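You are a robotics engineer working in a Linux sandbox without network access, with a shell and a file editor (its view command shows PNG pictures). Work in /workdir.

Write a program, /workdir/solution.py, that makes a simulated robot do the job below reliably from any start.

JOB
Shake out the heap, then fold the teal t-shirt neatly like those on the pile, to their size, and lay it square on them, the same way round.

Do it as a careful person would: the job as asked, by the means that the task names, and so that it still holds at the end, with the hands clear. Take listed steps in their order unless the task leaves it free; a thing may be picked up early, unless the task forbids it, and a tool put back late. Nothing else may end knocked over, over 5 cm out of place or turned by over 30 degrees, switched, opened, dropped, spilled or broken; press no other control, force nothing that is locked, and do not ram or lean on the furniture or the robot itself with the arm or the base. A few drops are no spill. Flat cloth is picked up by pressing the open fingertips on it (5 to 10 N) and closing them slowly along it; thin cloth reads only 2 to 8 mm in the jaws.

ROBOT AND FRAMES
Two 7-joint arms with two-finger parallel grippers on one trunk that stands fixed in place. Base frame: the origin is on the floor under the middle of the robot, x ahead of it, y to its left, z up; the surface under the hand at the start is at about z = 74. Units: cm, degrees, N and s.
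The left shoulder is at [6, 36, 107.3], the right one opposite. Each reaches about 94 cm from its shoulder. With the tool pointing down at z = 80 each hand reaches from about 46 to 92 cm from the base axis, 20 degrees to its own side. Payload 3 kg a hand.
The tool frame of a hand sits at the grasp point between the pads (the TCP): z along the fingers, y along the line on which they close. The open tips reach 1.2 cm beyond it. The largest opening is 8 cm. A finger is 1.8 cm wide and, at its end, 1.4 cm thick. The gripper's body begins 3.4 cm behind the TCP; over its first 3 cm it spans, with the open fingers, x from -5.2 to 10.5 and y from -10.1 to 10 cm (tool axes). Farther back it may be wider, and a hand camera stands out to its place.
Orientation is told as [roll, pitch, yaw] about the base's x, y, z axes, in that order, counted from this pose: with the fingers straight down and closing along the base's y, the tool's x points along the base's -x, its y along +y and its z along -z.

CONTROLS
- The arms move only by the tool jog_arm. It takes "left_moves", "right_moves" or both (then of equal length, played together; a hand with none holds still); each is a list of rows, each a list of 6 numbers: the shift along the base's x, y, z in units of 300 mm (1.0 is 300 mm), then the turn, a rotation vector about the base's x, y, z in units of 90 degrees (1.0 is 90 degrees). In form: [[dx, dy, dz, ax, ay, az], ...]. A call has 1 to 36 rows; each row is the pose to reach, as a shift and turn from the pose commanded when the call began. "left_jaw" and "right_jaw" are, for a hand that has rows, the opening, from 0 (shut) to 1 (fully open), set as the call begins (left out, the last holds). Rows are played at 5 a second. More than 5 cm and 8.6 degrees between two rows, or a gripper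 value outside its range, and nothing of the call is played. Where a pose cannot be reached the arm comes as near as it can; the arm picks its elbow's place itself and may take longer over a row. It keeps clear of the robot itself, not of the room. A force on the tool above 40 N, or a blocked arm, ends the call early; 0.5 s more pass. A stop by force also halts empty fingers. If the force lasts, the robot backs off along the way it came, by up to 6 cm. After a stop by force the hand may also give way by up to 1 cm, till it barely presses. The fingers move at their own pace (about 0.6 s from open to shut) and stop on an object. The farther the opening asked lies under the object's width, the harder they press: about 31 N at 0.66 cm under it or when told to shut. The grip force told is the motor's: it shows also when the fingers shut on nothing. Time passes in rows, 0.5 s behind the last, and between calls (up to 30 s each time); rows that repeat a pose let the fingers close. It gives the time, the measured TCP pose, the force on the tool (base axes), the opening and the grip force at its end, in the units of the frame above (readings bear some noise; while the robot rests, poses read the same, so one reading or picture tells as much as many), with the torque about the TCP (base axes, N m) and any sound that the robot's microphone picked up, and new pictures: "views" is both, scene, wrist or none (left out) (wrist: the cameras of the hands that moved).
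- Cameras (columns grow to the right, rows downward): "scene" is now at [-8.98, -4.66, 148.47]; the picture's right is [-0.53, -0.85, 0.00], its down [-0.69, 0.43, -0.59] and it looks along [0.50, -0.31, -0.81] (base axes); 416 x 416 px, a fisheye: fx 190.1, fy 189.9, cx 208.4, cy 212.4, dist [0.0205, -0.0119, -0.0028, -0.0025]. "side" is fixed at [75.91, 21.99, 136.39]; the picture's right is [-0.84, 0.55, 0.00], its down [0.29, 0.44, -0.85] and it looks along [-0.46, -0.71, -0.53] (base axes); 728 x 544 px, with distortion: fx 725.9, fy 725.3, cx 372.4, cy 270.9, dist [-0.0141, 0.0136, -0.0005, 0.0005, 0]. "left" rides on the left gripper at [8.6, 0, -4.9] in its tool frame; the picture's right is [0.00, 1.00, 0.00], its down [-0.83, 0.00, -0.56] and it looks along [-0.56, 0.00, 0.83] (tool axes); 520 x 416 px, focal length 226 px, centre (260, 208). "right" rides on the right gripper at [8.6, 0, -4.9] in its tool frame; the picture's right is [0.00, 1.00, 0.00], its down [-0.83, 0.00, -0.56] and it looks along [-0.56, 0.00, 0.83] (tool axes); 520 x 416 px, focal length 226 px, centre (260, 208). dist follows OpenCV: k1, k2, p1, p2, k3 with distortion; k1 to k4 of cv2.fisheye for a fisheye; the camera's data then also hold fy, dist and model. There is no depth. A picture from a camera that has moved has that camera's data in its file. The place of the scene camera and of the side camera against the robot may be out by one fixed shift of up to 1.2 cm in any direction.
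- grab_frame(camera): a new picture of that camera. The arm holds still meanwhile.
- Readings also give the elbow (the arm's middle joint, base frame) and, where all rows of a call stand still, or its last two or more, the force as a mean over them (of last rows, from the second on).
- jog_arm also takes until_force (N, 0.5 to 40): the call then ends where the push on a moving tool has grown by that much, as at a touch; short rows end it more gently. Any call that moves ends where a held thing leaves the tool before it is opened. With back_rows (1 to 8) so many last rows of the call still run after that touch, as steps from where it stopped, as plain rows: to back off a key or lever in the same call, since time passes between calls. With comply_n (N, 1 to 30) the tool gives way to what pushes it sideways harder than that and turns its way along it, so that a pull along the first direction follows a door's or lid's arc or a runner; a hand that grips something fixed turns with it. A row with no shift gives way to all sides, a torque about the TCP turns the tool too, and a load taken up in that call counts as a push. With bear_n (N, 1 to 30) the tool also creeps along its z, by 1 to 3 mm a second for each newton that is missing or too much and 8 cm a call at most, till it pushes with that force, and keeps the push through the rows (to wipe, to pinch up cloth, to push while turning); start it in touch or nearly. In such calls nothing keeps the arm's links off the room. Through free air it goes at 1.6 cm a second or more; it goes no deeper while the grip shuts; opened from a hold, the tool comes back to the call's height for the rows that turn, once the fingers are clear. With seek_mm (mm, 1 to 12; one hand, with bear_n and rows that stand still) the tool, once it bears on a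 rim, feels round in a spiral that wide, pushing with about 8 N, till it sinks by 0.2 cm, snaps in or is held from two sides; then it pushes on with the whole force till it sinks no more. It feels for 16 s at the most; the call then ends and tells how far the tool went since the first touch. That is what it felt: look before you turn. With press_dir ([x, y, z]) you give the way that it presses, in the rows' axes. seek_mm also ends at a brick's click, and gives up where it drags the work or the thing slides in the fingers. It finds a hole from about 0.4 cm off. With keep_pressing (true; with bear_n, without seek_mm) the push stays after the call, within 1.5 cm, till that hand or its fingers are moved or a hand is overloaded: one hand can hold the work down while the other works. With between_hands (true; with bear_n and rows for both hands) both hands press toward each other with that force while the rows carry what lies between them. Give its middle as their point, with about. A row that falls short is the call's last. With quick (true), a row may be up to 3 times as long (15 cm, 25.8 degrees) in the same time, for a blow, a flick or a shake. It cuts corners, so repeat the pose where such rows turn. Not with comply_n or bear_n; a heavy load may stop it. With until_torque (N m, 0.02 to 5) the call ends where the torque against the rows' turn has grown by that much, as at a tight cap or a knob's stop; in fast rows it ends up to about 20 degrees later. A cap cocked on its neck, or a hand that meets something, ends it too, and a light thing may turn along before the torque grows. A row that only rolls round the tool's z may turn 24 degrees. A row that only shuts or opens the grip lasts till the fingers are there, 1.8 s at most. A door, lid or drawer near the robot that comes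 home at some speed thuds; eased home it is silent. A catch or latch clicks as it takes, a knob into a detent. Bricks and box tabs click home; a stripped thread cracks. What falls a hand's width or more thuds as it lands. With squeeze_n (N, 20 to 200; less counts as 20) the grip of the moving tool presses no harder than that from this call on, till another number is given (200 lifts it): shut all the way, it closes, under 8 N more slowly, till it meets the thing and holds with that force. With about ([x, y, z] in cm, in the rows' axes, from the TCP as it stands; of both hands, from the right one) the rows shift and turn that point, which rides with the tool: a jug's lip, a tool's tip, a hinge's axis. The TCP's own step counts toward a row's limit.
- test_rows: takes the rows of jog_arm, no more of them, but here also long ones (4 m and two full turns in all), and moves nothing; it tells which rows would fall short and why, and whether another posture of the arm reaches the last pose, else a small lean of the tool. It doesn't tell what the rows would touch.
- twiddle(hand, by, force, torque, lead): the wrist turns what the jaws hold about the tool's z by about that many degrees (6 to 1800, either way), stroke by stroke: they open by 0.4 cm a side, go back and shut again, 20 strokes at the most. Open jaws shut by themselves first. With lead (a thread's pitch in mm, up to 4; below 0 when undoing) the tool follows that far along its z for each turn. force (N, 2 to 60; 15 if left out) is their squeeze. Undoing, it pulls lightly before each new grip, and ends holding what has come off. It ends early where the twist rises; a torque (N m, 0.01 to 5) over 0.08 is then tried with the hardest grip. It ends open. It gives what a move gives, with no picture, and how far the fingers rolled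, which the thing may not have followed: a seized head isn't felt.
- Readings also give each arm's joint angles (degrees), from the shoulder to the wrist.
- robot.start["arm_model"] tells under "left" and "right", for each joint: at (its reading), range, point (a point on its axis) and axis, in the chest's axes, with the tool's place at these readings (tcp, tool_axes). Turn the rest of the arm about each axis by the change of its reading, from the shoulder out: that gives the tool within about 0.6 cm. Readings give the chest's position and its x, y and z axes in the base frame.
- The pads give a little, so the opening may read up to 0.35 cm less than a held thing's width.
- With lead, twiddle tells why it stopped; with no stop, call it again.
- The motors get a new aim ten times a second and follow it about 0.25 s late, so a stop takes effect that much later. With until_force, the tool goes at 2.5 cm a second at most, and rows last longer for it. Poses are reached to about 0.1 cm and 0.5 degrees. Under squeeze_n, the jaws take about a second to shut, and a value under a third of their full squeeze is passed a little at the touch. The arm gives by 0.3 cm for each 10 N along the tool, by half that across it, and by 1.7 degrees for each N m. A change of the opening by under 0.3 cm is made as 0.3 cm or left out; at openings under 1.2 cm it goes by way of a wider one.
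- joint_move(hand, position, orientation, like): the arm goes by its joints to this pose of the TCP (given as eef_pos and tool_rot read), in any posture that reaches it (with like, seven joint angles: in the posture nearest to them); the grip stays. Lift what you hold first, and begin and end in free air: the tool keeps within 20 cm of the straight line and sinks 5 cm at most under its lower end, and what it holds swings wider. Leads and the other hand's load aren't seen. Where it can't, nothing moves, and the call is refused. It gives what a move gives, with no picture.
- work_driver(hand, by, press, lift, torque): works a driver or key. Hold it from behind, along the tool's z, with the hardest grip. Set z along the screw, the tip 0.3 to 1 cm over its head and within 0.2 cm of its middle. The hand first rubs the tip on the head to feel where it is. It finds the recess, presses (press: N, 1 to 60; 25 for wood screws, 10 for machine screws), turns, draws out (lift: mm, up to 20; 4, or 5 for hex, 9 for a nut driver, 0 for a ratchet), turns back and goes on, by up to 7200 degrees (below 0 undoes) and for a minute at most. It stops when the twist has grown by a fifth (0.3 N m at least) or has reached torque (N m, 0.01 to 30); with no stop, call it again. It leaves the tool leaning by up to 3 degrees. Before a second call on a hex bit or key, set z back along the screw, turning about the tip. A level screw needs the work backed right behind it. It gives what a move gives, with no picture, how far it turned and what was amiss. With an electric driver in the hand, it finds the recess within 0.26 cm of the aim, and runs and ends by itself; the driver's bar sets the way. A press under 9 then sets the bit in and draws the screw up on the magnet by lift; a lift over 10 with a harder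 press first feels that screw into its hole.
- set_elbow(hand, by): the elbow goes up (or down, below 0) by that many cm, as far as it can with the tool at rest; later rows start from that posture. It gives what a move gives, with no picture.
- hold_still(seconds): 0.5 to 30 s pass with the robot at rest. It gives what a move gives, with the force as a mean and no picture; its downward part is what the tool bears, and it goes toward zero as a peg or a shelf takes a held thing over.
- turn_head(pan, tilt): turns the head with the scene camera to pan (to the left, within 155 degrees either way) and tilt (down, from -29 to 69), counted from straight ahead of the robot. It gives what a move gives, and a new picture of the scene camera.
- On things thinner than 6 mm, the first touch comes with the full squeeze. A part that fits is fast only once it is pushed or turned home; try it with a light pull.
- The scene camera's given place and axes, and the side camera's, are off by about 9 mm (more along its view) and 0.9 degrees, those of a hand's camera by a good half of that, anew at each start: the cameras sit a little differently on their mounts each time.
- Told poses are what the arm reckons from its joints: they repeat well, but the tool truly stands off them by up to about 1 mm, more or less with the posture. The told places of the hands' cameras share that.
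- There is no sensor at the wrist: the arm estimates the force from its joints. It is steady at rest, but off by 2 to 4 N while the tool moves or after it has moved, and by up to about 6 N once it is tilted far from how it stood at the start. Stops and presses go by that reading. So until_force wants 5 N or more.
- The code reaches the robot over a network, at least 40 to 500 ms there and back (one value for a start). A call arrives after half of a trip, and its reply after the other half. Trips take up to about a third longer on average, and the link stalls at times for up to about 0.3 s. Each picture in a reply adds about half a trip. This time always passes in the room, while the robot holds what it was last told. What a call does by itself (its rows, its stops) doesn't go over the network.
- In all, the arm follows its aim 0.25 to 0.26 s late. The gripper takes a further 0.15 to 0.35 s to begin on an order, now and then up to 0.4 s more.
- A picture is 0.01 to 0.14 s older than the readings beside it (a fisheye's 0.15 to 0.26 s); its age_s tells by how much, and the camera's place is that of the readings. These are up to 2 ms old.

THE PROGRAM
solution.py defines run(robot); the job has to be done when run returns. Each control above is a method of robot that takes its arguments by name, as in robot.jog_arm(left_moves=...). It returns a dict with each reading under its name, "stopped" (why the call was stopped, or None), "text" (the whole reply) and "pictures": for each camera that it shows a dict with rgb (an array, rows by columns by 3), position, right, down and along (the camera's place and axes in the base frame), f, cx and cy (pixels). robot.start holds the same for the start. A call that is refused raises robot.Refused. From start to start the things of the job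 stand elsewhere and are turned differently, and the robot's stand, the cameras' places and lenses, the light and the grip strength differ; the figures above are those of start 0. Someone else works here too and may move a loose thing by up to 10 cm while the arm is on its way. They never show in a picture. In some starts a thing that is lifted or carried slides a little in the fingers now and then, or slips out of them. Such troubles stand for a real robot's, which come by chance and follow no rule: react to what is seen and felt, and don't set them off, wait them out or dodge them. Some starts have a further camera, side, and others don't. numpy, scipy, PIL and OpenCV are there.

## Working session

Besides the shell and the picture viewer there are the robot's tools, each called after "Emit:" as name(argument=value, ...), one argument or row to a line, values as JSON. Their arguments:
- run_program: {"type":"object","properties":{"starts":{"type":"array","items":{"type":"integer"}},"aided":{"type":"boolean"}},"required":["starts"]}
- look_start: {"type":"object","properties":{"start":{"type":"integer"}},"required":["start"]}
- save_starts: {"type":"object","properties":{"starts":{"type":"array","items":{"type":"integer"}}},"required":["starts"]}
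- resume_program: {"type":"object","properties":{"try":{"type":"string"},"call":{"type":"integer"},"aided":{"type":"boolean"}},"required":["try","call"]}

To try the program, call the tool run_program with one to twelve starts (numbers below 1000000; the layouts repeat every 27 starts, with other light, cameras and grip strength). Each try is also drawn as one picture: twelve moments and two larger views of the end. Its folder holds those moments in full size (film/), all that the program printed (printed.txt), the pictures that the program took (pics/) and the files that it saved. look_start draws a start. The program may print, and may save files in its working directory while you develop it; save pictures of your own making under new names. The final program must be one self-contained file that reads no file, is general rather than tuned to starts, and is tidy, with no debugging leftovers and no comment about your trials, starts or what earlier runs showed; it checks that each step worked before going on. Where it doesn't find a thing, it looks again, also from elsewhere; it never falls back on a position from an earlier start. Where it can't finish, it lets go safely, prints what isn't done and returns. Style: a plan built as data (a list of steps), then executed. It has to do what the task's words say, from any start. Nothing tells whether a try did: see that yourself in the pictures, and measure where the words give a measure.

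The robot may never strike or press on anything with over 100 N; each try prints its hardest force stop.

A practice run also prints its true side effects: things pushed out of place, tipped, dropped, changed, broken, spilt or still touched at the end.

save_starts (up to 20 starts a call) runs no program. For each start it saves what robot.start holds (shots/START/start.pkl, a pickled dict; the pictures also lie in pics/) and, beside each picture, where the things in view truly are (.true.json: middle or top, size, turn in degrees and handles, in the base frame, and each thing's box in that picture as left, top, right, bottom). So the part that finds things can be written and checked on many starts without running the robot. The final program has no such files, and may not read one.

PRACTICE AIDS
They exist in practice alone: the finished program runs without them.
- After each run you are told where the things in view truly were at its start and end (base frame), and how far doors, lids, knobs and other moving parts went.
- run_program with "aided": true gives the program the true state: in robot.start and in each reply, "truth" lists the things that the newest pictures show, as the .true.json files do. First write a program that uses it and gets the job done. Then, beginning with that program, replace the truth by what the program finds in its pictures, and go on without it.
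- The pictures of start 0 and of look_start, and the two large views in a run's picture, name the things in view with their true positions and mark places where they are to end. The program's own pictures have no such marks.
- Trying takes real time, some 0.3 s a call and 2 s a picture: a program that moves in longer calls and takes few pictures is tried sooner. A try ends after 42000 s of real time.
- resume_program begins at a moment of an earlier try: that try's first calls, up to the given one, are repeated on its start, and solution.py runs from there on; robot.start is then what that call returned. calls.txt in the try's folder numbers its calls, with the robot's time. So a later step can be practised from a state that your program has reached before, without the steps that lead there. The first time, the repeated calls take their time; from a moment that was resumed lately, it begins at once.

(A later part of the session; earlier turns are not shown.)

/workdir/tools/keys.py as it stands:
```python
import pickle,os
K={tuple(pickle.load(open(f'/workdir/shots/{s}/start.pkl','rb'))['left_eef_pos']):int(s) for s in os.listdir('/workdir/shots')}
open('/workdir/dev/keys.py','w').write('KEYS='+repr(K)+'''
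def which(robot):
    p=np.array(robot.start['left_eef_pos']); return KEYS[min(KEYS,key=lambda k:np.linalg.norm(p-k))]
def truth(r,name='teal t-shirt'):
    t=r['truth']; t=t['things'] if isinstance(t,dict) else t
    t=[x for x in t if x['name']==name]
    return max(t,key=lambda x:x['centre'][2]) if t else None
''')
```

View /tmp/m30.png

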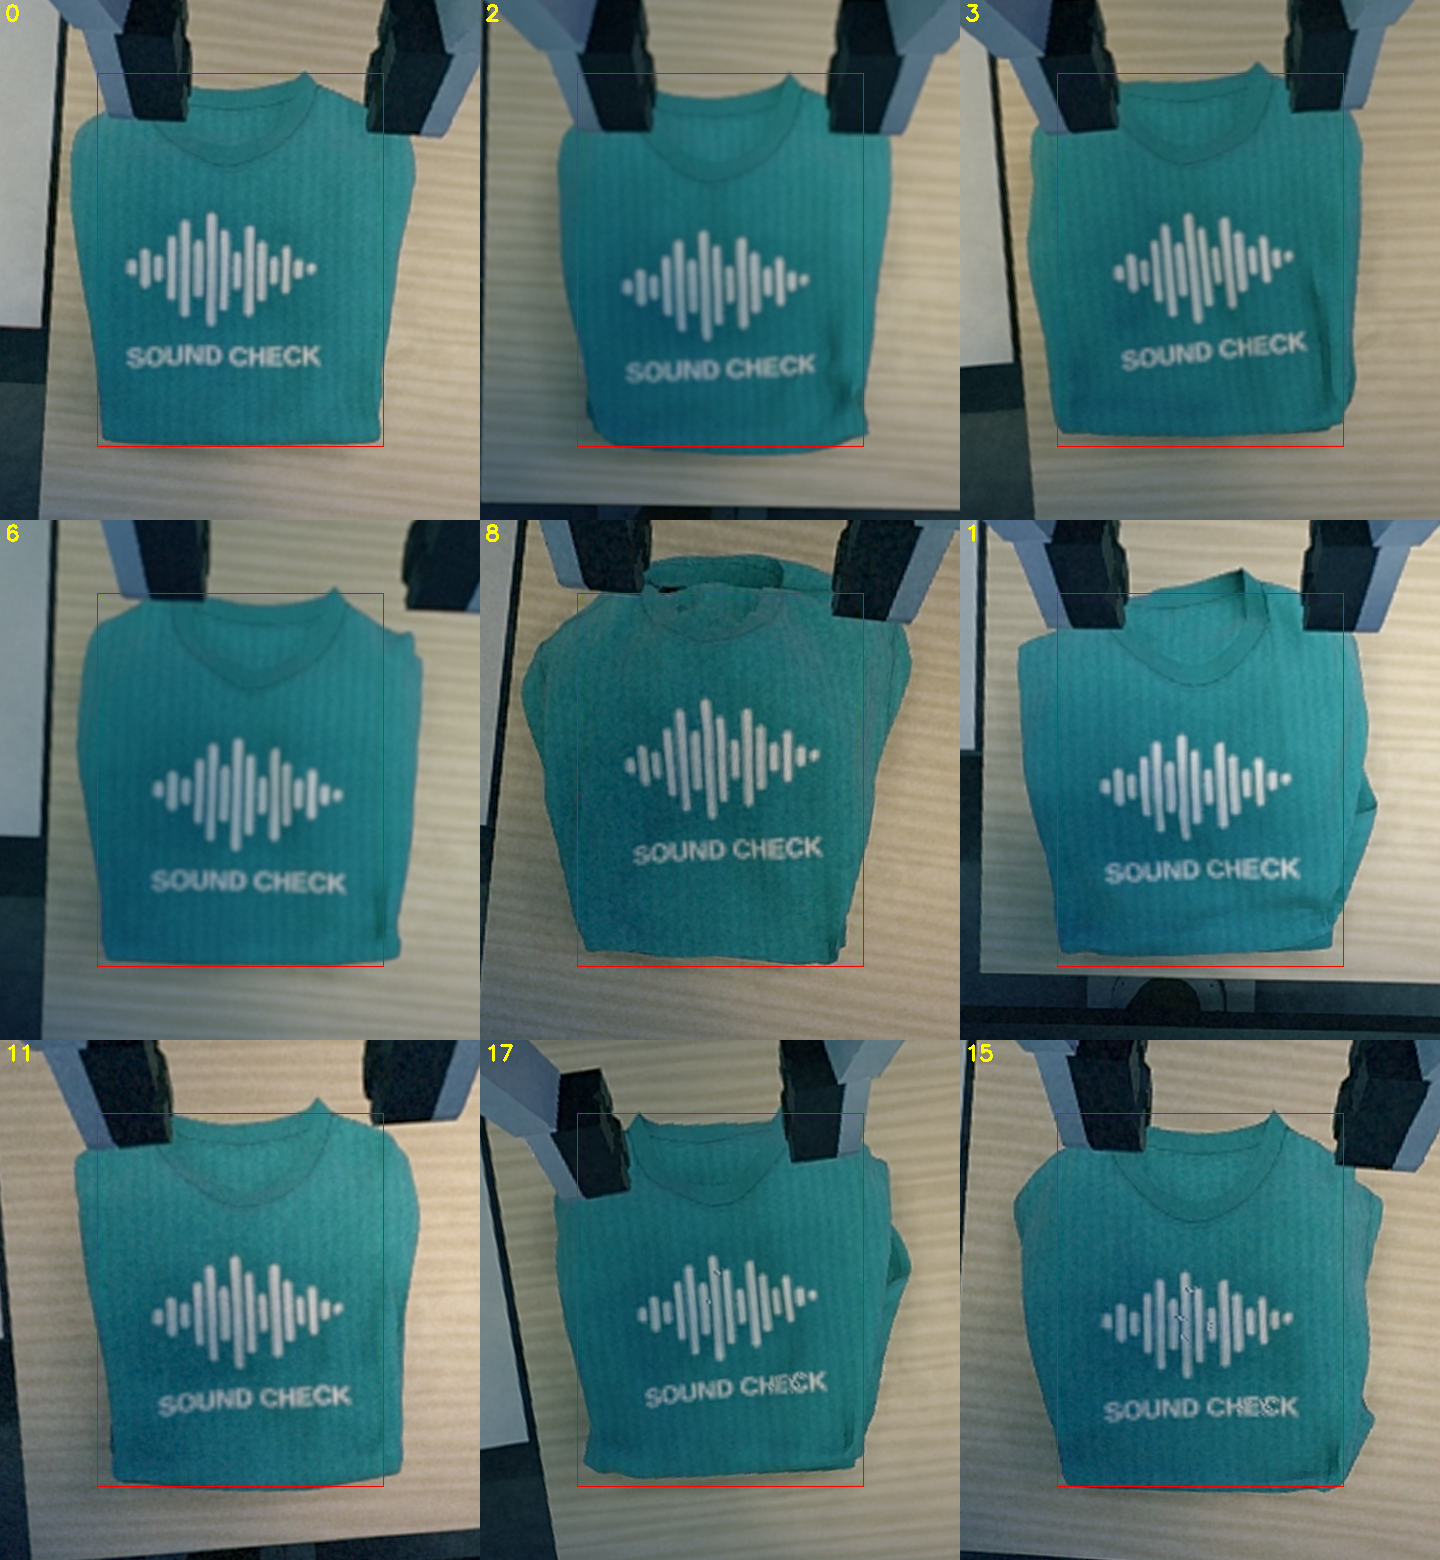

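View /tmp/m31.png

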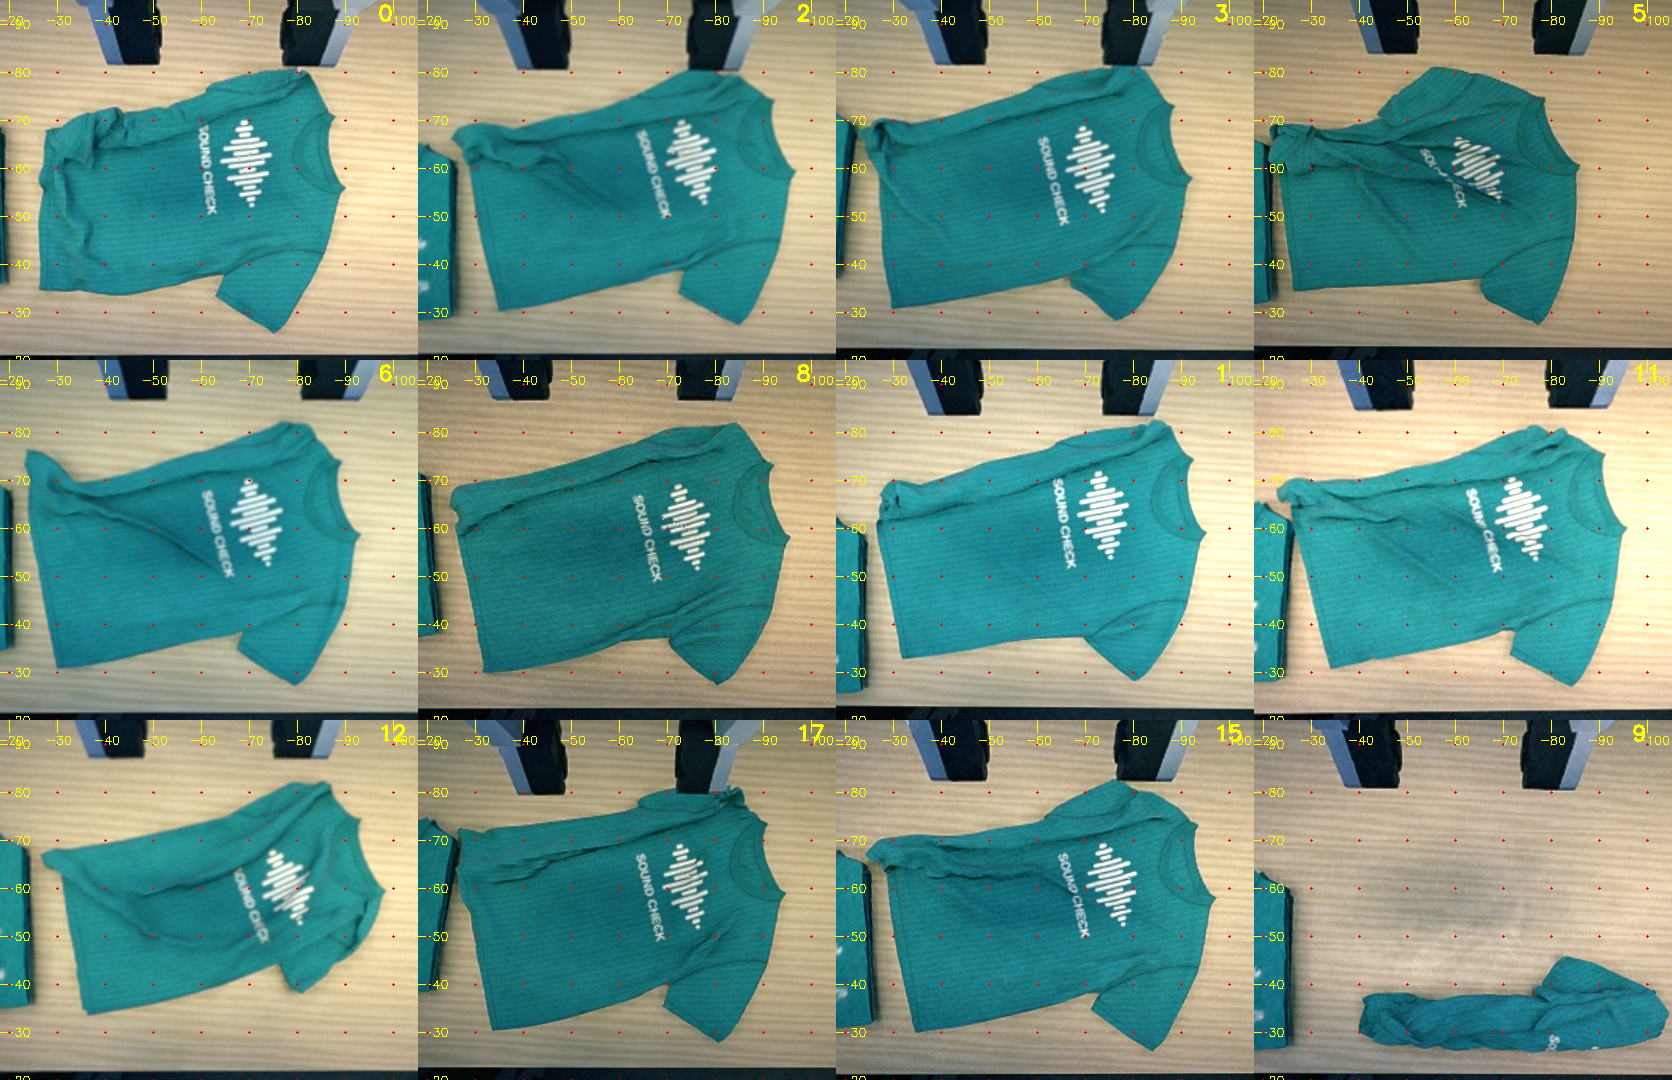

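```bash
cd /workdir; ls; ls runs | tail -20; wc -l dev/*.py tools/*; cat dev/e6.py
```

```text
dev
mk.sh
pics
runs
shots
solution.py
start0
tools
020_start6
020_start8
020_start9
021_start1
021_start11
021_start12
021_start17
021_start3
022_start0
022_start1
022_start11
022_start12
022_start15
022_start17
022_start2
022_start3
022_start5
022_start6
022_start8
022_start9
   83 dev/base.py
   83 dev/bot2.py
   42 dev/bot3.py
   39 dev/bot4.py
   12 dev/e1.py
   35 dev/e2.py
   72 dev/e3.py
  122 dev/e4.py
  133 dev/e5.py
  146 dev/e6.py
   35 dev/flat.py
   17 dev/ghost.py
   21 dev/k1.py
    7 dev/keys.py
   34 dev/kin.py
   31 dev/tips.py
    7 tools/dur.py
   29 tools/fake.py
    1 tools/j.sh
   12 tools/k.py
   10 tools/keys.py
   16 tools/ld.py
   16 tools/mont.py
    7 tools/t.py
   30 tools/tops.py
    8 tools/v.py
 1048 total
AX=np.array([42.,-28]); TABLE=74.05; TIP=1.2; LR=('left','right'); CALM=5.5
def look_pose(az,z=100,d=27): return (at(AX-d*along(az),z),aim(az,60))
def pinch(b,poses,opening=8,force=7,via=None,shift=None,tag='pinch'):
    m=Motion(b,*poses)
    m.to(**{h:(via[h] if via else [])+[(p+[0,0,9],R)] for h,(p,R) in poses.items()}).to(speed=4,ramp=2,**{h:(p+[0,0,1.3],R) for h,(p,R) in poses.items()}).wait(1).play(jaw={h:opening/8 for h in poses},tag=tag+' near')
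    if not GHOST and any(np.linalg.norm(b.pos(h)-p-[0,0,1.3])>1.2 for h,(p,R) in poses.items()):
        log('NOT THERE'); Motion(b,*poses).to(speed=3,**{h:(p+[0,0,1.3],R) for h,(p,R) in poses.items()}).wait(1).play(tag='nearer')
        assert all(np.linalg.norm(b.pos(h)-p-[0,0,1.3])<3 for h,(p,R) in poses.items())
    Motion(b,*poses).wait(5).play(bear_n=force,tag=tag+' press',views='wrist')
    m=Motion(b,*poses)
    if shift: m.wait(1).to(speed=1,ramp=1,**{h:(b.pos(h)+shift[h],None) for h in poses})
    else: m.wait(1)
    m.play(jaw=0,bear_n=force,tag=tag+' shut',views='wrist')
    miss=[h for h in poses if b.last[h+'_opening']<0.07]
    if miss and not GHOST:
        log('MISS',miss); inward=0*b.pos('left') if len(poses)<2 else 2.5*unit(at(b.pos('left')-b.pos('right'),0))
        Motion(b,*miss).by([0,0,2],speed=2,ramp=1).wait(2).to(speed=3,ramp=1,**{h:(b.pos(h)+[0,0,1.3]-SIDE[h]*inward*(1 if tag!='length' else .4),None) for h in miss}).play(jaw=1,tag='reopen')
        Motion(b,*miss).wait(7).play(bear_n=12,tag='press again',views='wrist')
        Motion(b,*miss).wait(1).play(jaw=0,bear_n=12,tag='shut again',views='wrist')
        assert all(b.last[h+'_opening']>0.07 for h in miss)
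def side(b):
    try: b.snap('side')
    except Exception: pass
def tidy(b):
    if left_of(unit(b.pos('right')[:2]-[6,-36]))@(np.array(b.last['right_elbow'][:2])-[6,-36])>4.5: b.call('set_elbow',hand='right',by=15)
def span(b): return np.linalg.norm(b.pos('left')-b.pos('right'))
def tauten(b,force,most=5):
    D=span(b); d=unit(b.pos('right')-b.pos('left'))
    Motion(b,'right').to(speed=0.5,ramp=1,right=(b.pos('right')+(most if not GHOST else 2)*d,None)).play(until_force=force,tag='tauten',views='both')
    log('span',D,span(b),'pull',b.last['left_wrist_force']@d,b.last['right_wrist_force']@d); return span(b)
def top_view(b,m,p,left,again=True):
    m.to(left=left,right=(p,rpy(0,24,0))).wait(1).play(jaw=0.45,views='both',tag='release+look')
    plan=Plan(b.cams['right'],TABLE+0.4,b.pile) if again else None
    if again: tidy(b)
    return plan
def diagonal(b,V):
    b.call('turn_head',pan=-30,tilt=36)
    Motion(b).to(left=[([50,0,110],rpy(0,0,-50)),look_pose(-138)],right=([50.5,-51.5,90],rpy(0,0,90))).play(views='both')
    pinch(b,{'right':(at([50.5,-51.5],TABLE+TIP),rpy(0,0,90))},tag='tip')
    Motion(b).to(right=[(b.pos('right')+[0,0,12],None),([*AX,112],None),([*AX,145],aim(70,55)),([*AX,166],aim(80,80))]).wait(8).play(views='both',tag='hang'); c1=b.cams['left']
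    Motion(b,'left').to(left=look_pose(-110)).wait(1).play(views='both',tag='look')
    T=tips([c1,b.cams['left']],AX); t=np.array(b.tr['own_corners']); log('tips',[p.round(1) for p in T])
    c=b.cams['left']; rays=tip_rays(c,AX)[0]; p=t[0]
    if rays:
        u=min(rays,key=lambda u:u[2]); far=np.linalg.norm((AX-c.pos[:2])); r=np.linalg.norm((T[0]-c.pos)[:2]) if T else far-6
        q=c.pos+u*np.clip(r,far-12,far+8)/np.linalg.norm(u[:2]); log('aim',q.round(1))
        if np.linalg.norm(q-p)<7: p=q
    az=float(np.clip(heading(p-c.pos),-130,-105)); R=aim(az,85); d=at(along(az),0); p=p+[0,0,V['up']]
    for attempt in range(2):
        Motion(b,'left').to(left=(p-12*d,R),ramp=2).to(left=(p+V['deep']*d,R),speed=4.5,ramp=2).play(views='wrist',tag='reach')
        Motion(b,'left').wait(1).play(jaw=0,views='wrist',tag='shut')
        if b.last['left_opening']>0.07 or GHOST: break
        log('MISS air'); assert attempt==0; Motion(b,'left').back(13).wait(6).play(jaw=1,views='wrist',tag='back'); p=np.array(b.tr['own_corners'][0])+[0,0,2.5]
    L=span(b)-0.5; log('L',L)
    c0=(b.pos('left')+b.pos('right'))/2; W={h:[] for h in LR}; yc=-18-L/2; azs={"left":-65,"right":-20}
    for u in np.linspace(0,1,6)[1:]:
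        a=np.radians(90*(1-u)); c=c0+(np.array([50,yc+4,130])-c0)*u; d=(L-2*math.sin(math.pi*u))/2*np.array([0,-np.cos(a),np.sin(a)])
        W['right'].append((c+d,aim(80-80*u,80-35*u))); W['left'].append((c-d,aim(az+(-80-az)*u*u,85-40*u)))
    def both(x,z): return {h:([x,yc+SIDE[h]*L/2,z],aim(azs[h],40)) for h in LR}
    Motion(b).to(**W).shake().to(ramp=CALM,**both(66,126)).play(views='both',tag='stretch')
    Motion(b).to(speed=4.7,ramp=4,**both(36,92)).play(tag='lay')
    Motion(b,'right').wait(3).back(8).to(right=([48,-68,122],rpy(0,24,0))).wait(1).play(jaw=0.45,views='both',tag='release+look')
    return Plan(b.cams['right'],TABLE+0.4,b.pile)
def sideways(b,V,plan):
    n=np.array(b.tr['neck'][:2]); S=np.array(b.tr['own_corners'][3][:2]); e=along(heading(S-n)-110); c=n+1.7*e
    try:
        c2,e2,f=collar(plan,[52,-74],-46,20,32,(-9,19)); log('collar',c2,heading(e2),f,'truth',c,heading(e))
        if np.linalg.norm(c2-c)<3: c,e=c2,e2
    except Exception as x: log('collar',x)
    u=V['u']; w=left_of(e); v=float(np.interp(u,*NECKLINE)); A=c+u*w-v*e
    r=plan.edge(A-5*e,e); log('edge',r); A=A+((r if r and 2<r<8 else 5)-5-2.8)*e
    pinch(b,{'right':(at(A,TABLE+TIP),hand(heading(e)+12))},tag='shoulder')
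    o,ep,top=b.pile; a=-78; e=along(a); w=left_of(e); H=np.array([34,o[1]+(46-o[0])*ep[1]/ep[0]-14.3-7.5]); hang={'left':45,'right':23.7+u-2.4}
    D=math.hypot(60-v-2.8,21.5-u)
    def both(sl,sr,ul=0,ur=0,y=0,lean=20):
        zl,zr=hang['left']-sl+ul,hang['right']-sr+ur; run=math.sqrt(D**2-(zl-zr)**2-(sl-sr)**2)
        return {'left':(at(H+sl*w+(2.5-y)*e,TABLE+zl),aim(-75,55,V['spin'])),'right':(at(H+sr*w+(2.5+run-y)*e,TABLE+zr),hand(a+10,-35,lean))}
    def ways(*q): return {h:[k[h] for k in q] for h in LR}
    Motion(b).to(**ways({'left':([40,-24,106],aim(-70,48,V['spin']/2)),'right':([56,-68,102],hand(-55))},both(9,-2,21,14,6,30))).shake(9).to(ramp=CALM,**both(0,-16,17,1)).play(views='both',tag='side hang'); tidy(b)
    D=tauten(b,V['pull'])-0.3; side(b)
    hem=b.pos('left')[2]-b.tr['own_corners'][1][2]+0.5; log('hem hangs',hem,'sleeve',b.pos('right')[2]-b.tr['own_corners'][2][2])
    if not GHOST: hang['left']=float(np.clip(hem,36,48))
    Motion(b).to(speed=4,ramp=3,**ways(both(-3,-3),both(26,26,0,0,0,25),both(28,min(32,hang['right']-6),0,0,0,28))).play(tag='lay',views='scene')
    return top_view(b,Motion(b).wait(3).back(7),[54,-62,130],([40,-10,100],hand(-70)))
def hem_corner(plan,c,e):
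    w=left_of(e); p=plan.outline; q=p[(abs((p-c)@e+58)<14)&(abs((p-c)@w+22)<16)]
    k=q[np.argmax(q@(-e-w))]; d=np.linalg.norm(p-k,axis=1)
    def reach(r,t): q=p[abs(d-r)<0.3]; return q[np.argmax(q@t)]
    return k,unit(reach(9.7,w-e)-k),unit(reach(12,e-w)-k)
def sides(b,V,plan):
    n=np.array(b.tr['neck'][:2]); Hr=np.array(b.tr['own_corners'][1][:2]); log('diag',np.linalg.norm(n-Hr))
    e=along(heading(n-Hr)-math.degrees(math.atan2(23.7,60.3))); c=n+1.7*e; w=left_of(e); k,hem,seam=Hr,w,e
    try:
        c2,e2,f=collar(plan,c,-78,span=(-18,6)); log('collar',c2,heading(e2),f,'truth',c,heading(e))
        if np.linalg.norm(c2-c)<2.5: c,e=c2,e2
        k,hem,seam=hem_corner(plan,c,e); log('corner',k,heading(hem),heading(seam),'truth',Hr)
    except Exception as x: log('collar',x)
    assert np.linalg.norm(k-Hr)<7
    w=left_of(e); A=c-V['ua']*w-6.3*e; C=k+(23.7-V['uc'])*hem-2.3*left_of(hem)
    r=plan.edge(A-5*e,e); log('shoulder',r,'A',A,'C',C)
    if r is not None and 5<r<10: A=A+(r-7.7)*e
    assert 44<np.linalg.norm(A-C)<60
    lean=float(np.interp(np.linalg.norm(C-[6,36]),[77,85],[0,20])); a0=heading(e); a1=heading(hem)-90; D=np.linalg.norm(A-C)
    pinch(b,{'left':(at(C,TABLE+TIP+0.9*math.sin(math.radians(lean))),hand(a1,a1,lean)),'right':(at(A,TABLE+TIP),hand(a0))},tag='AC',opening=V['po'])
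    o,ep,top=b.pile; a=-68; e=along(a); w=left_of(e); d=V['po']/2-1.6; W=2*V['ua']-d
    o=np.array([min(o[0]+2,55.5),o[1]])+3*e
    def both(y,z,lean,slack=0): return {k:(at(o+(30.8-slack/2-(D-slack)*(k=='left'))*e+y*w,z),Rot.from_rotvec(at(e,0)*math.radians(lean)).as_matrix()@hand(a)) for k in LR}
    def ways(*q): return {h:[k[h] for k in q] for h in LR}
    F=V['ua']; Z=TABLE+1.8; T=both(F-29+V['delta'],Z+W+29,0)
    Motion(b).to(speed=9,**{h:[(at(b.pos(h)+[6,8,0],104),hand(a0)),(at(b.pos(h)*.5+T[h][0]*.5,126),hand(a))] for h in LR}).shake(8).to(speed=8,ramp=CALM,**T).play(views='both',tag='flap hang')
    D=tauten(b,V['pull'])-V['relax']; side(b)
    Motion(b).to(speed=3.5,ramp=CALM,**both(F+V['delta'],Z+W,25)).play(views='scene',tag='flap lay'); side(b)
    Motion(b).to(speed=3.5,ramp=3,**ways(both(F-W*0.5,Z+W*0.72,25),both(F-W+0.8,top+3.5,30),both(F-W,77.6,30,1.0))).wait(1).play(views='both',tag='side lay'); side(b)
    top_view(b,Motion(b).wait(3).back(5,speed=4).by([0,0,10]),[o[0]-4,o[1]-12,128],([30,30,115],hand(-60)))
    return o,a
def length(b,V,strip):
    o,e,top=b.pile; w=left_of(e); a=heading(e); across,half=V['across'],V['half']
    os_,as_=strip; es=along(as_); ws=left_of(es); sc=(np.array(b.tr['neck'][:2])-os_)@es+1.7; lat=(np.array(b.tr['neck'][:2])-os_)@ws; log('collar at',sc,'lateral',lat)
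    if abs(sc-37)>5: sc=37; lat=0
    os_=os_+np.clip(lat,-1.5,1.5)*0.6*ws
    def R(h,a,lean): return Rot.from_rotvec(at(along(a+90),0)*math.radians(-lean)).as_matrix()@hand(a if across else a-SIDE[h]*90,a-SIDE[h]*90,0 if across else 7)
    s=sc-36.3
    pinch(b,{h:(at(os_+s*es+SIDE[h]*half*ws,top+TIP+0.7),R(h,as_,0)) for h in LR},opening=V['lo'],force=V['lf'],tag='length',
          via={'left':[(at(os_+s*es+(half+4)*ws+[0,8],104),R('left',as_,0))],'right':[(at(os_+s*es-half*ws+[0,-12],104),R('right',as_,0))]},
          shift={h:at(-SIDE[h]*1.5*ws,0) for h in LR} if across else None)
    half=span(b)/2+V['wide']; d=0.5 if across else V['lo']/2-1.6
    def both(s,h,lean,a1=a): return {k:(at(o+s*e+SIDE[k]*half*along(a1+90),top+h),R(k,a1,lean)) for k in LR}
    def turn(s,h,lean):
        W=[both(s*u,h*(0.7+0.3*u),lean*u,as_+(a-as_)*u) for u in (0,.33,.67,1)]; return {k:[q[k] for q in W] for k in LR}
    W=36.8-d
    Motion(b).to(speed=7,ramp=5,**turn(18.6+V['over'],W+4,25)).wait(2).play(views='both',tag='length hang'); side(b)
    end=float(np.interp(o[0],[44,54],[-5,25]))
    Motion(b).to(speed=3,ramp=5,**{k:[both(18.6+V['over']-2,W-1,25)[k],both(18.6-W+0.2,3.5,end)[k]] for k in LR}).wait(1).play(views='both',tag='length lay'); side(b)
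    top_view(b,Motion(b).wait(3).back(3,speed=3).to(**{h:(b.pos(h)+[3,SIDE[h]*5,15],R(h,a,0)) for h in LR}),[o[0]-4,o[1]-2,116],([36,30,115],hand(-60)),False); side(b)
    Motion(b,'right').to(right=([o[0],o[1]-32,98],aim(90,10))).wait(1).play(views='wrist')
def var(**k): return {**dict(u=18,spin=45,up=3,deep=3,pull=5,relax=0,ua=14.2,uc=13.5,po=8,delta=5,across=False,half=10.5,lo=8,lf=7,wide=0.3,over=2),**k}
VARS={0:var(),2:var(spin=90,delta=3),3:var(spin=0,pull=7,delta=7),5:var(spin=90,u=21,relax=0.5,up=2),6:var(spin=45,po=6.5,lo=6.5,deep=1.5),
      8:var(spin=0,across=True,half=12.5,up=2),1:var(spin=90,pull=7,wide=0.6),11:var(spin=110,delta=3,lf=10),12:var(spin=-40,delta=7,over=4,deep=1.5,up=2),
      17:var(spin=45,u=21,wide=0,over=0),15:var(spin=90,po=6.5,lo=5,relax=0.5),9:var(spin=0,u=15,across=True,half=12.5)}
def run(robot):
    try:
        b=B2(robot); k=which(robot); V=b.V=VARS[k]; log('start',k,V)
        t=truth(robot.start,'folded teal t-shirt'); b.pile=(np.array(t['centre'][:2]),along(t['yaw']+90),77.8)
        plan=diagonal(b,V); plan=sideways(b,V,plan); strip=sides(b,V,plan); length(b,V,strip)
    except Exception:
        import traceback; log(traceback.format_exc()); print('EXC')
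```

```bash
cd /workdir; cat dev/base.py dev/kin.py dev/keys.py dev/bot2.py dev/bot4.py
```

```text
import math, time, pickle
import numpy as np, cv2
from scipy.spatial.transform import Rotation as Rot, Slerp
R0=np.diag([-1.,1,-1])
def rpy(r,p,y): return Rot.from_euler('xyz',[r,p,y],degrees=True).as_matrix()@R0
def to_rpy(R): return Rot.from_matrix(R@R0).as_euler('xyz',degrees=True)
def unit(v):
    v=np.asarray(v,float); return v/np.linalg.norm(v)
def frame(z,x):
    z=unit(z); x=np.asarray(x,float); x=unit(x-z*(x@z)); return np.c_[x,np.cross(z,x),z]
class Cam:
    def __init__(s,p):
        s.rgb=p.get('rgb'); s.pos=np.array(p['position'],float)
        s.R=np.array([p['right'],p['down'],p['along']],float)
        s.fx=p['f']; s.fy=p.get('fy',p['f']); s.cx=p['cx']; s.cy=p['cy']; s.dist=p.get('dist'); s.model=p.get('model')
    def project(s,P):
        P=np.asarray(P,float); q=(P-s.pos)@s.R.T
        if s.model=='fisheye':
            r=np.hypot(q[...,0],q[...,1])+1e-9; t=np.arctan2(r,q[...,2]); k=s.dist
            d=t*(1+k[0]*t**2+k[1]*t**4+k[2]*t**6+k[3]*t**8)/r
            x,y=q[...,0]*d,q[...,1]*d
        else:
            z=np.maximum(q[...,2],1e-3); x,y=q[...,0]/z,q[...,1]/z
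            if s.dist is not None:
                k1,k2,p1,p2,k3=s.dist; r2=x*x+y*y; g=1+k1*r2+k2*r2**2+k3*r2**3
                x,y=x*g+2*p1*x*y+p2*(r2+2*x*x),y*g+p1*(r2+2*y*y)+2*p2*x*y
        return np.stack([x*s.fx+s.cx,y*s.fy+s.cy],-1)
    def ray(s,uv):
        uv=np.asarray(uv,float); x=(uv[...,0]-s.cx)/s.fx; y=(uv[...,1]-s.cy)/s.fy
        if s.model=='fisheye':
            d=np.hypot(x,y)+1e-9; t=d.copy(); k=s.dist
            for _ in range(8): t=d/(1+k[0]*t**2+k[1]*t**4+k[2]*t**6+k[3]*t**8)
            q=np.stack([x/d*np.sin(t),y/d*np.sin(t),np.cos(t)],-1)
        else: q=np.stack([x,y,np.ones_like(x)],-1)
        q=q@s.R; return q/np.linalg.norm(q,axis=-1,keepdims=True)
    def on_plane(s,uv,z):
        r=s.ray(uv); return s.pos+r*((z-s.pos[2])/r[...,2])[...,None]
    def ortho(s,z=74,x0=10,x1=110,y0=-150,y1=40,res=4):
        X,Y=np.meshgrid(np.arange(x1,x0,-1/res),np.arange(y1,y0,-1/res),indexing='ij')
        uv=s.project(np.stack([X,Y,np.full_like(X,z)],-1)).astype(np.float32)
        return cv2.remap(s.rgb,uv[...,0],uv[...,1],cv2.INTER_LINEAR)
class Bot:
    def __init__(s,robot):
        s.r=robot; s.last=robot.start; s.n=0; s.t0=time.time()
    def pos(s,h): return np.array(s.last[h+'_eef_pos'],float)
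    def rot(s,h): return rpy(*s.last[h+'_tool_rot'])
    def call(s,name,**k):
        t=time.time(); r=getattr(s.r,name)(**k); s.n+=1
        if 'left_eef_pos' in r: s.last=r
        L=s.last
        print(f"#{s.n} {name} t={L['t']} wall={time.time()-t:.1f} stop={r.get('stopped')}",*(f"| {h[0]} {L[h+'_eef_pos']} {L[h+'_tool_rot']} F{L[h+'_wrist_force']} o{L[h+'_opening']}" for h in('left','right')),flush=True)
        return r
    def path(s,h,way,step=4.5,turn=8.0):
        p0,Rs=s.pos(h),s.rot(h); p,R=p0,Rs; rows=[]
        for q,Q in way:
            q=p if q is None else np.array(q,float); Q=R if Q is None else Q
            rv=Rot.from_matrix(Q@R.T).as_rotvec()
            n=max(1,math.ceil(np.linalg.norm(q-p)/step),math.ceil(np.degrees(np.linalg.norm(rv))/turn))
            for i in range(1,n+1): rows.append((p+(q-p)*i/n,Rot.from_rotvec(rv*i/n).as_matrix()@R))
            p,R=q,Q
        return rows
    def play(s,poses,jaws={},**k):
        n=max(len(v) for v in poses.values())
        poses={h:list(v)+[v[-1]]*(n-len(v)) for h,v in poses.items()}
        views=k.pop('views',None)
        base={h:(s.pos(h),s.rot(h)) for h in poses}
        for i in range(0,n,36):
            a=dict(k)
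            for h,v in poses.items():
                p0,Rs=base[h]
                a[h+'_moves']=[list(map(float,(p-p0)/30))+list(map(float,Rot.from_matrix(R@Rs.T).as_rotvec()/(math.pi/2))) for p,R in v[i:i+36]]
                base[h]=v[min(i+35,n-1)]
                if h in jaws: a[h+'_jaw']=jaws[h]
            if views and i+36>=n: a['views']=views
            r=s.call('jog_arm',**a)
            if r.get('stopped'): break
        return r
    def go(s,h,*way,jaw=None,step=4.5,turn=8.0,**k):
        return s.play({h:s.path(h,way,step,turn)},{} if jaw is None else {h:jaw},**k)
    def grip(s,h,jaw,n=5,**k):
        return s.play({h:[(s.pos(h),s.rot(h))]*n},{h:jaw},**k)
    def snap(s,c):
        r=s.call('grab_frame',camera=c); return Cam(r['pictures'][c])
class Arm:
    def __init__(s,m,chest=(0,0,107.3)):
        s.q0=np.radians(m['at']); s.lim=np.radians(m['range'])
        s.pt=np.array(m['point'],float)+chest; s.ax=np.array([unit(a) for a in m['axis']])
        s.tcp=np.array(m['tcp'],float)+chest; s.Rt=np.array(m['tool_axes'],float).T
        s.K=[np.cross(np.eye(3),a) for a in s.ax]; s.K2=[k@k for k in s.K]
    def fk(s,q):
        R=np.eye(3); t=np.zeros(3); P=np.zeros((7,3)); A=np.zeros((7,3))
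        for i in range(7):
            P[i]=R@s.pt[i]+t; A[i]=R@s.ax[i]; d=q[i]-s.q0[i]
            Q=np.eye(3)+math.sin(d)*s.K[i]+(1-math.cos(d))*s.K2[i]
            t=t+R@(s.pt[i]-Q@s.pt[i]); R=R@Q
        return R@s.tcp+t,R@s.Rt,P,A
    def ik(s,p,R,q,it=30,rest=None):
        q=q.copy()
        for _ in range(it):
            a,B,P,A=s.fk(q)
            e=np.r_[p-a,30*Rot.from_matrix(R@B.T).as_rotvec()]
            J=np.r_[np.cross(A,a-P).T,30*A.T]
            mid=s.lim.mean(1); half=(s.lim[:,1]-s.lim[:,0])/2; u=(q-mid)/half
            w=np.maximum(1-np.abs(u)**8,0.05)
            Jw=J*w; G=np.linalg.inv(Jw@J.T+4*np.eye(6))
            dq=Jw.T@G@e
            n=-0.05*u**3
            n[2]+=-0.02*q[2]
            dq+=n-Jw.T@G@(J@n)
            dq*=min(1,0.2/(np.abs(dq).max()+1e-9))
            q=np.clip(q+dq,s.lim[:,0]+.02,s.lim[:,1]-.02)
            if np.abs(e).max()<0.03 and _>2: break
        a,B,P,A=s.fk(q)
        return q,np.linalg.norm(p-a),np.degrees(Rot.from_matrix(R@B.T).magnitude())
def aim(az,tilt,spin=0):
    """fingers down, tilted by tilt towards azimuth az, spun about their own axis"""
    return Rot.from_euler('ZYZ',[az,-tilt,spin],degrees=True).as_matrix()@R0
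KEYS={(40.92, -4.19, 110.45): 3, (48.46, -2.4, 104.35): 54, (47.85, -8.25, 101.65): 23, (48.37, -3.55, 106.83): 8, (52.51, -0.1, 103.72): 5, (58.78, -0.42, 109.02): 17, (40.66, -5.63, 106.88): 26, (61.84, -2.24, 101.99): 27, (56.76, -9.65, 110.73): 21, (54.06, -10.0, 111.6): 9, (33.39, -3.25, 111.51): 2, (52.74, -10.66, 108.93): 11, (48.21, -5.36, 102.53): 25, (48.5, -1.97, 102.91): 13, (40.83, -4.19, 108.7): 6, (52.07, -0.58, 110.08): 14, (56.13, -10.51, 101.65): 19, (47.8, -8.42, 105.64): 24, (40.75, -5.21, 109.53): 55, (54.31, -3.5, 110.46): 7, (40.91, -3.75, 104.59): 0, (40.75, -5.53, 110.83): 22, (59.37, -3.47, 111.18): 20, (56.97, -2.31, 108.33): 10, (64.48, -1.58, 102.72): 18, (59.4, -3.05, 103.81): 15, (55.34, -3.68, 106.29): 12, (48.36, -3.41, 106.31): 16, (40.77, -5.19, 108.11): 4, (53.09, -10.24, 102.18): 1, (60.57, -2.98, 110.32): 28}
def which(robot):
    p=np.array(robot.start['left_eef_pos']); return KEYS[min(KEYS,key=lambda k:np.linalg.norm(p-k))]
def truth(r,name='teal t-shirt'):
    t=r['truth']; t=t['things'] if isinstance(t,dict) else t
    t=[x for x in t if x['name']==name]
    return max(t,key=lambda x:x['centre'][2]) if t else None
from scipy import ndimage as ndi
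GHOST=False
LOG=open('log.txt','w')
def log(*a): print(*a,file=LOG,flush=True)
OTHER={'left':'right','right':'left'}; SIDE={'left':1,'right':-1}
def teal(rgb,ratio=0.40):
    a=cv2.GaussianBlur(rgb.astype(np.float32),(0,0),1.0); r,g,b=a[...,0],a[...,1],a[...,2]
    return (r+2<ratio*(g+2))&(b<2.1*g)&(b>0.72*g)
class B2:
    def __init__(s,robot):
        s.r=robot; s.last=robot.start; s.n=0; s.tr=None; s.pics=[]
    def pos(s,h): return np.array(s.last[h+'_eef_pos'],float)
    def rot(s,h): return rpy(*s.last[h+'_tool_rot'])
    def call(s,name,tag='',**k):
        t=time.time(); r=getattr(s.r,name)(**k); s.n+=1
        if 'left_eef_pos' in r: s.last=r
        L=s.last
        log(f"#{s.n} {tag or name} t={L['t']} w={time.time()-t:.0f} {(r.get('stopped') or '')[:90]}",*(f"| {h[0]} {L[h+'_eef_pos']} F{L[h+'_wrist_force']} o{L[h+'_opening']}" for h in('left','right')))
        if name!='grab_frame': log('      J',*(f"{L[h+'_joint angles']} e{np.round(L[h+'_elbow'])}" for h in('left','right')))
        if 'short' in r['text']: log('   ',[l for l in r['text'].split('\n') if 'short' in l])
        if r.get('pictures'):
            s.cams={c:Cam(p) for c,p in r['pictures'].items()}
            for c,p in r['pictures'].items():
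                cv2.imwrite(f'p{s.n:03d}_{c}.png',p['rgb'][...,::-1])
                import json; json.dump({a:(np.asarray(v).tolist()) for a,v in p.items() if a!='rgb'},open(f'p{s.n:03d}_{c}.json','w'))
            if r.get('truth'):
                t=truth(r)
                if t: s.tr=t; log('    T',t['own_corners'],'neck',t['neck'],'open',t['lies_open'],'top',t['top_z'])
                t=truth(r,'folded teal t-shirt')
                if t: log('    P',t['centre'],t['yaw'])
        return r
    def rows(s,ways,speed=11,acc=4,turn=2.0):
        hs=list(ways); n=max(len(w) for w in ways.values()); K={}
        for h in hs:
            K[h]=[(s.pos(h),s.rot(h))]
            for p,R in list(ways[h])+[(None,None)]*(n-len(ways[h])):
                K[h].append((K[h][-1][0] if p is None else np.array(p,float),K[h][-1][1] if R is None else R))
        seg=[max(1e-3,*(max(np.linalg.norm(K[h][i+1][0]-K[h][i][0]),np.degrees(Rot.from_matrix(K[h][i+1][1]@K[h][i][1].T).magnitude())/turn) for h in hs)) for i in range(n)]
        S=np.r_[0,np.cumsum(seg)]; m=1
        while True:
            i=np.arange(m); v=np.minimum(speed,acc*np.minimum(i+1,m-i))
            if v.sum()>=S[-1]: break
            m+=1
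        at=np.minimum(np.cumsum(v)/v.sum()*S[-1],S[-1]); out={}
        for h in hs:
            P=np.array([k[0] for k in K[h]]); sl=Slerp(S,Rot.from_matrix([k[1] for k in K[h]]))
            out[h]=list(zip(np.c_[[np.interp(at,S,P[:,j]) for j in range(3)]].T,sl(at).as_matrix()))
        return out
    def play(s,poses,jaws={},hold=0,**k):
        n=max(len(v) for v in poses.values())+hold
        poses={h:list(v)+[v[-1]]*(n-len(v)) for h,v in poses.items()}
        views=k.pop('views',None)
        base={h:(s.pos(h),s.rot(h)) for h in poses}
        for i in range(0,n,36):
            a=dict(k)
            for h,v in poses.items():
                p0,Rs=base[h]
                M=np.array([np.r_[(p-p0)/30,Rot.from_matrix(R@Rs.T).as_rotvec()/(math.pi/2)] for p,R in v[i:i+36]])
                a[h+'_moves']=M.tolist(); ch=[base[h]]+v[i:i+36]
                if any(np.linalg.norm(x[0]-y[0])>4.9 or np.degrees(Rot.from_matrix(x[1]@y[1].T).magnitude())>8.4 for x,y in zip(ch,ch[1:])): a['quick']=True
                base[h]=v[min(i+35,n-1)]
                if h in jaws: a[h+'_jaw']=jaws[h]
            if views and i+36>=n: a['views']=views
            r=s.call('jog_arm',**a)
            if r.get('stopped'): break
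        return r
    def move(s,ways,speed=11,acc=4,**k): return s.play(s.rows(ways,speed,acc),**k)
    def go(s,h,*way,jaw=None,**k): return s.move({h:way},jaws={} if jaw is None else {h:jaw},**k)
    def grip(s,jaws,n=1,**k): return s.play({h:[(s.pos(h),s.rot(h))]*n for h in jaws},jaws,**k)
    def snap(s,c): s.call('grab_frame',camera=c); return s.cams[c]
def lowest(cams,axis,zmin=81):
    g=np.mgrid[-20:20.1,-20:20.1,zmin:150.].reshape(3,-1).T+[axis[0],axis[1],0]; ok=np.ones(len(g),bool)
    for c in cams:
        m=ndi.binary_opening(teal(c.rgb),iterations=1); uv=c.project(g).round().astype(int); H,W=m.shape
        ins=(uv[:,0]>=0)&(uv[:,0]<W)&(uv[:,1]>=0)&(uv[:,1]<H)&((g-c.pos)@c.R[2]>8)
        if c.model!='fisheye':
            top=c.project(c.pos+(g-c.pos)*[1,1,0]+[0,0,-1.0]*np.ones((len(g),1)))
            ins&=g[:,2]>c.pos[2]-0.12*np.linalg.norm((g-c.pos)[:,:2],axis=1)
        ok&=ins&m[uv[:,1].clip(0,H-1),uv[:,0].clip(0,W-1)]
    g=g[ok]
    if len(g)<20: return None
    z0=np.sort(g[:,2])[2]; near=g[g[:,2]<=z0+3]; p=near.mean(0); p[2]=z0
    return p
def hand(yaw,az=0,lean=0): return aim(az,lean,yaw-az)
def at(xy,z): return np.array([xy[0],xy[1],z],float)
def heading(e): return math.degrees(math.atan2(e[1],e[0]))
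def along(deg): return np.array([math.cos(math.radians(deg)),math.sin(math.radians(deg))])
def ease(h,p,R):
    """Leans the hand where its wrist would come too near to its own shoulder."""
    shoulder=np.array([6,SIDE[h]*36,107.3])
    for _ in range(40):
        d=p-20.7*R[:,2]-shoulder
        if math.hypot(d@R[:,2],np.linalg.norm(np.cross(d,R[:,2]))-8.8)>=23: break
        R=Rot.from_rotvec(0.02*unit(np.cross(d,R[:,2]))).as_matrix()@R
    return p,R
class Motion:
    def __init__(s,b,*hands):
        s.b=b; s.P={h:[(b.pos(h),b.rot(h))] for h in hands or ('left','right')}
    def to(s,speed=11,ramp=2.5,turn=2.0,**ways):
        ways={h:[w] if isinstance(w,tuple) else list(w) for h,w in ways.items()}
        n=max(len(w) for w in ways.values()); K={}
        for h in s.P:
            K[h]=[s.P[h][-1]]; w=ways.get(h,[])
            for p,R in w+[(None,None)]*(n-len(w)):
                K[h].append((K[h][-1][0] if p is None else np.array(p,float),K[h][-1][1] if R is None else R))
        seg=[max(1e-3,*(max(np.linalg.norm(k[i+1][0]-k[i][0]),np.degrees(Rot.from_matrix(k[i+1][1]@k[i][1].T).magnitude())/(turn if speed>4.8 else 1.7)) for k in K.values())) for i in range(n)]
        S=np.r_[0,np.cumsum(seg)]; m=math.ceil(S[-1]/speed)
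        box=np.clip(ramp-np.arange(math.ceil(ramp)),0,1)/ramp
        t=np.clip(np.arange(1,m+len(box))[:,None]-np.arange(len(box)),0,m)/m*S[-1]
        for h,k in K.items():
            P=np.array([q[0] for q in k]); R=Slerp(S,Rot.from_matrix([q[1] for q in k]))(np.minimum(t@box,S[-1])).as_matrix()
            s.P[h]+=zip(np.array([np.interp(t,S,P[:,j])@box for j in range(3)]).T,R)
        return s
    def by(s,d,**k): return s.to(**{h:(p[-1][0]+d,None) for h,p in s.P.items()},**k)
    def wait(s,n):
        for p in s.P.values(): p+=[p[-1]]*n
        return s
    def shake(s,amp=10,n=2):
        for p in s.P.values(): q=p[-1]; p+=[(q[0]+[0,0,amp],q[1]),q]*n
        return s
    def back(s,d,**k): return s.to(**{h:(p[-1][0]-d*p[-1][1][:,2],None) for h,p in s.P.items()},**k)
    def play(s,jaw=None,**k): return s.b.play({h:[ease(h,*q) for q in p[1:]] for h,p in s.P.items()},{} if jaw is None else jaw if isinstance(jaw,dict) else {h:jaw for h in s.P},**k)
```

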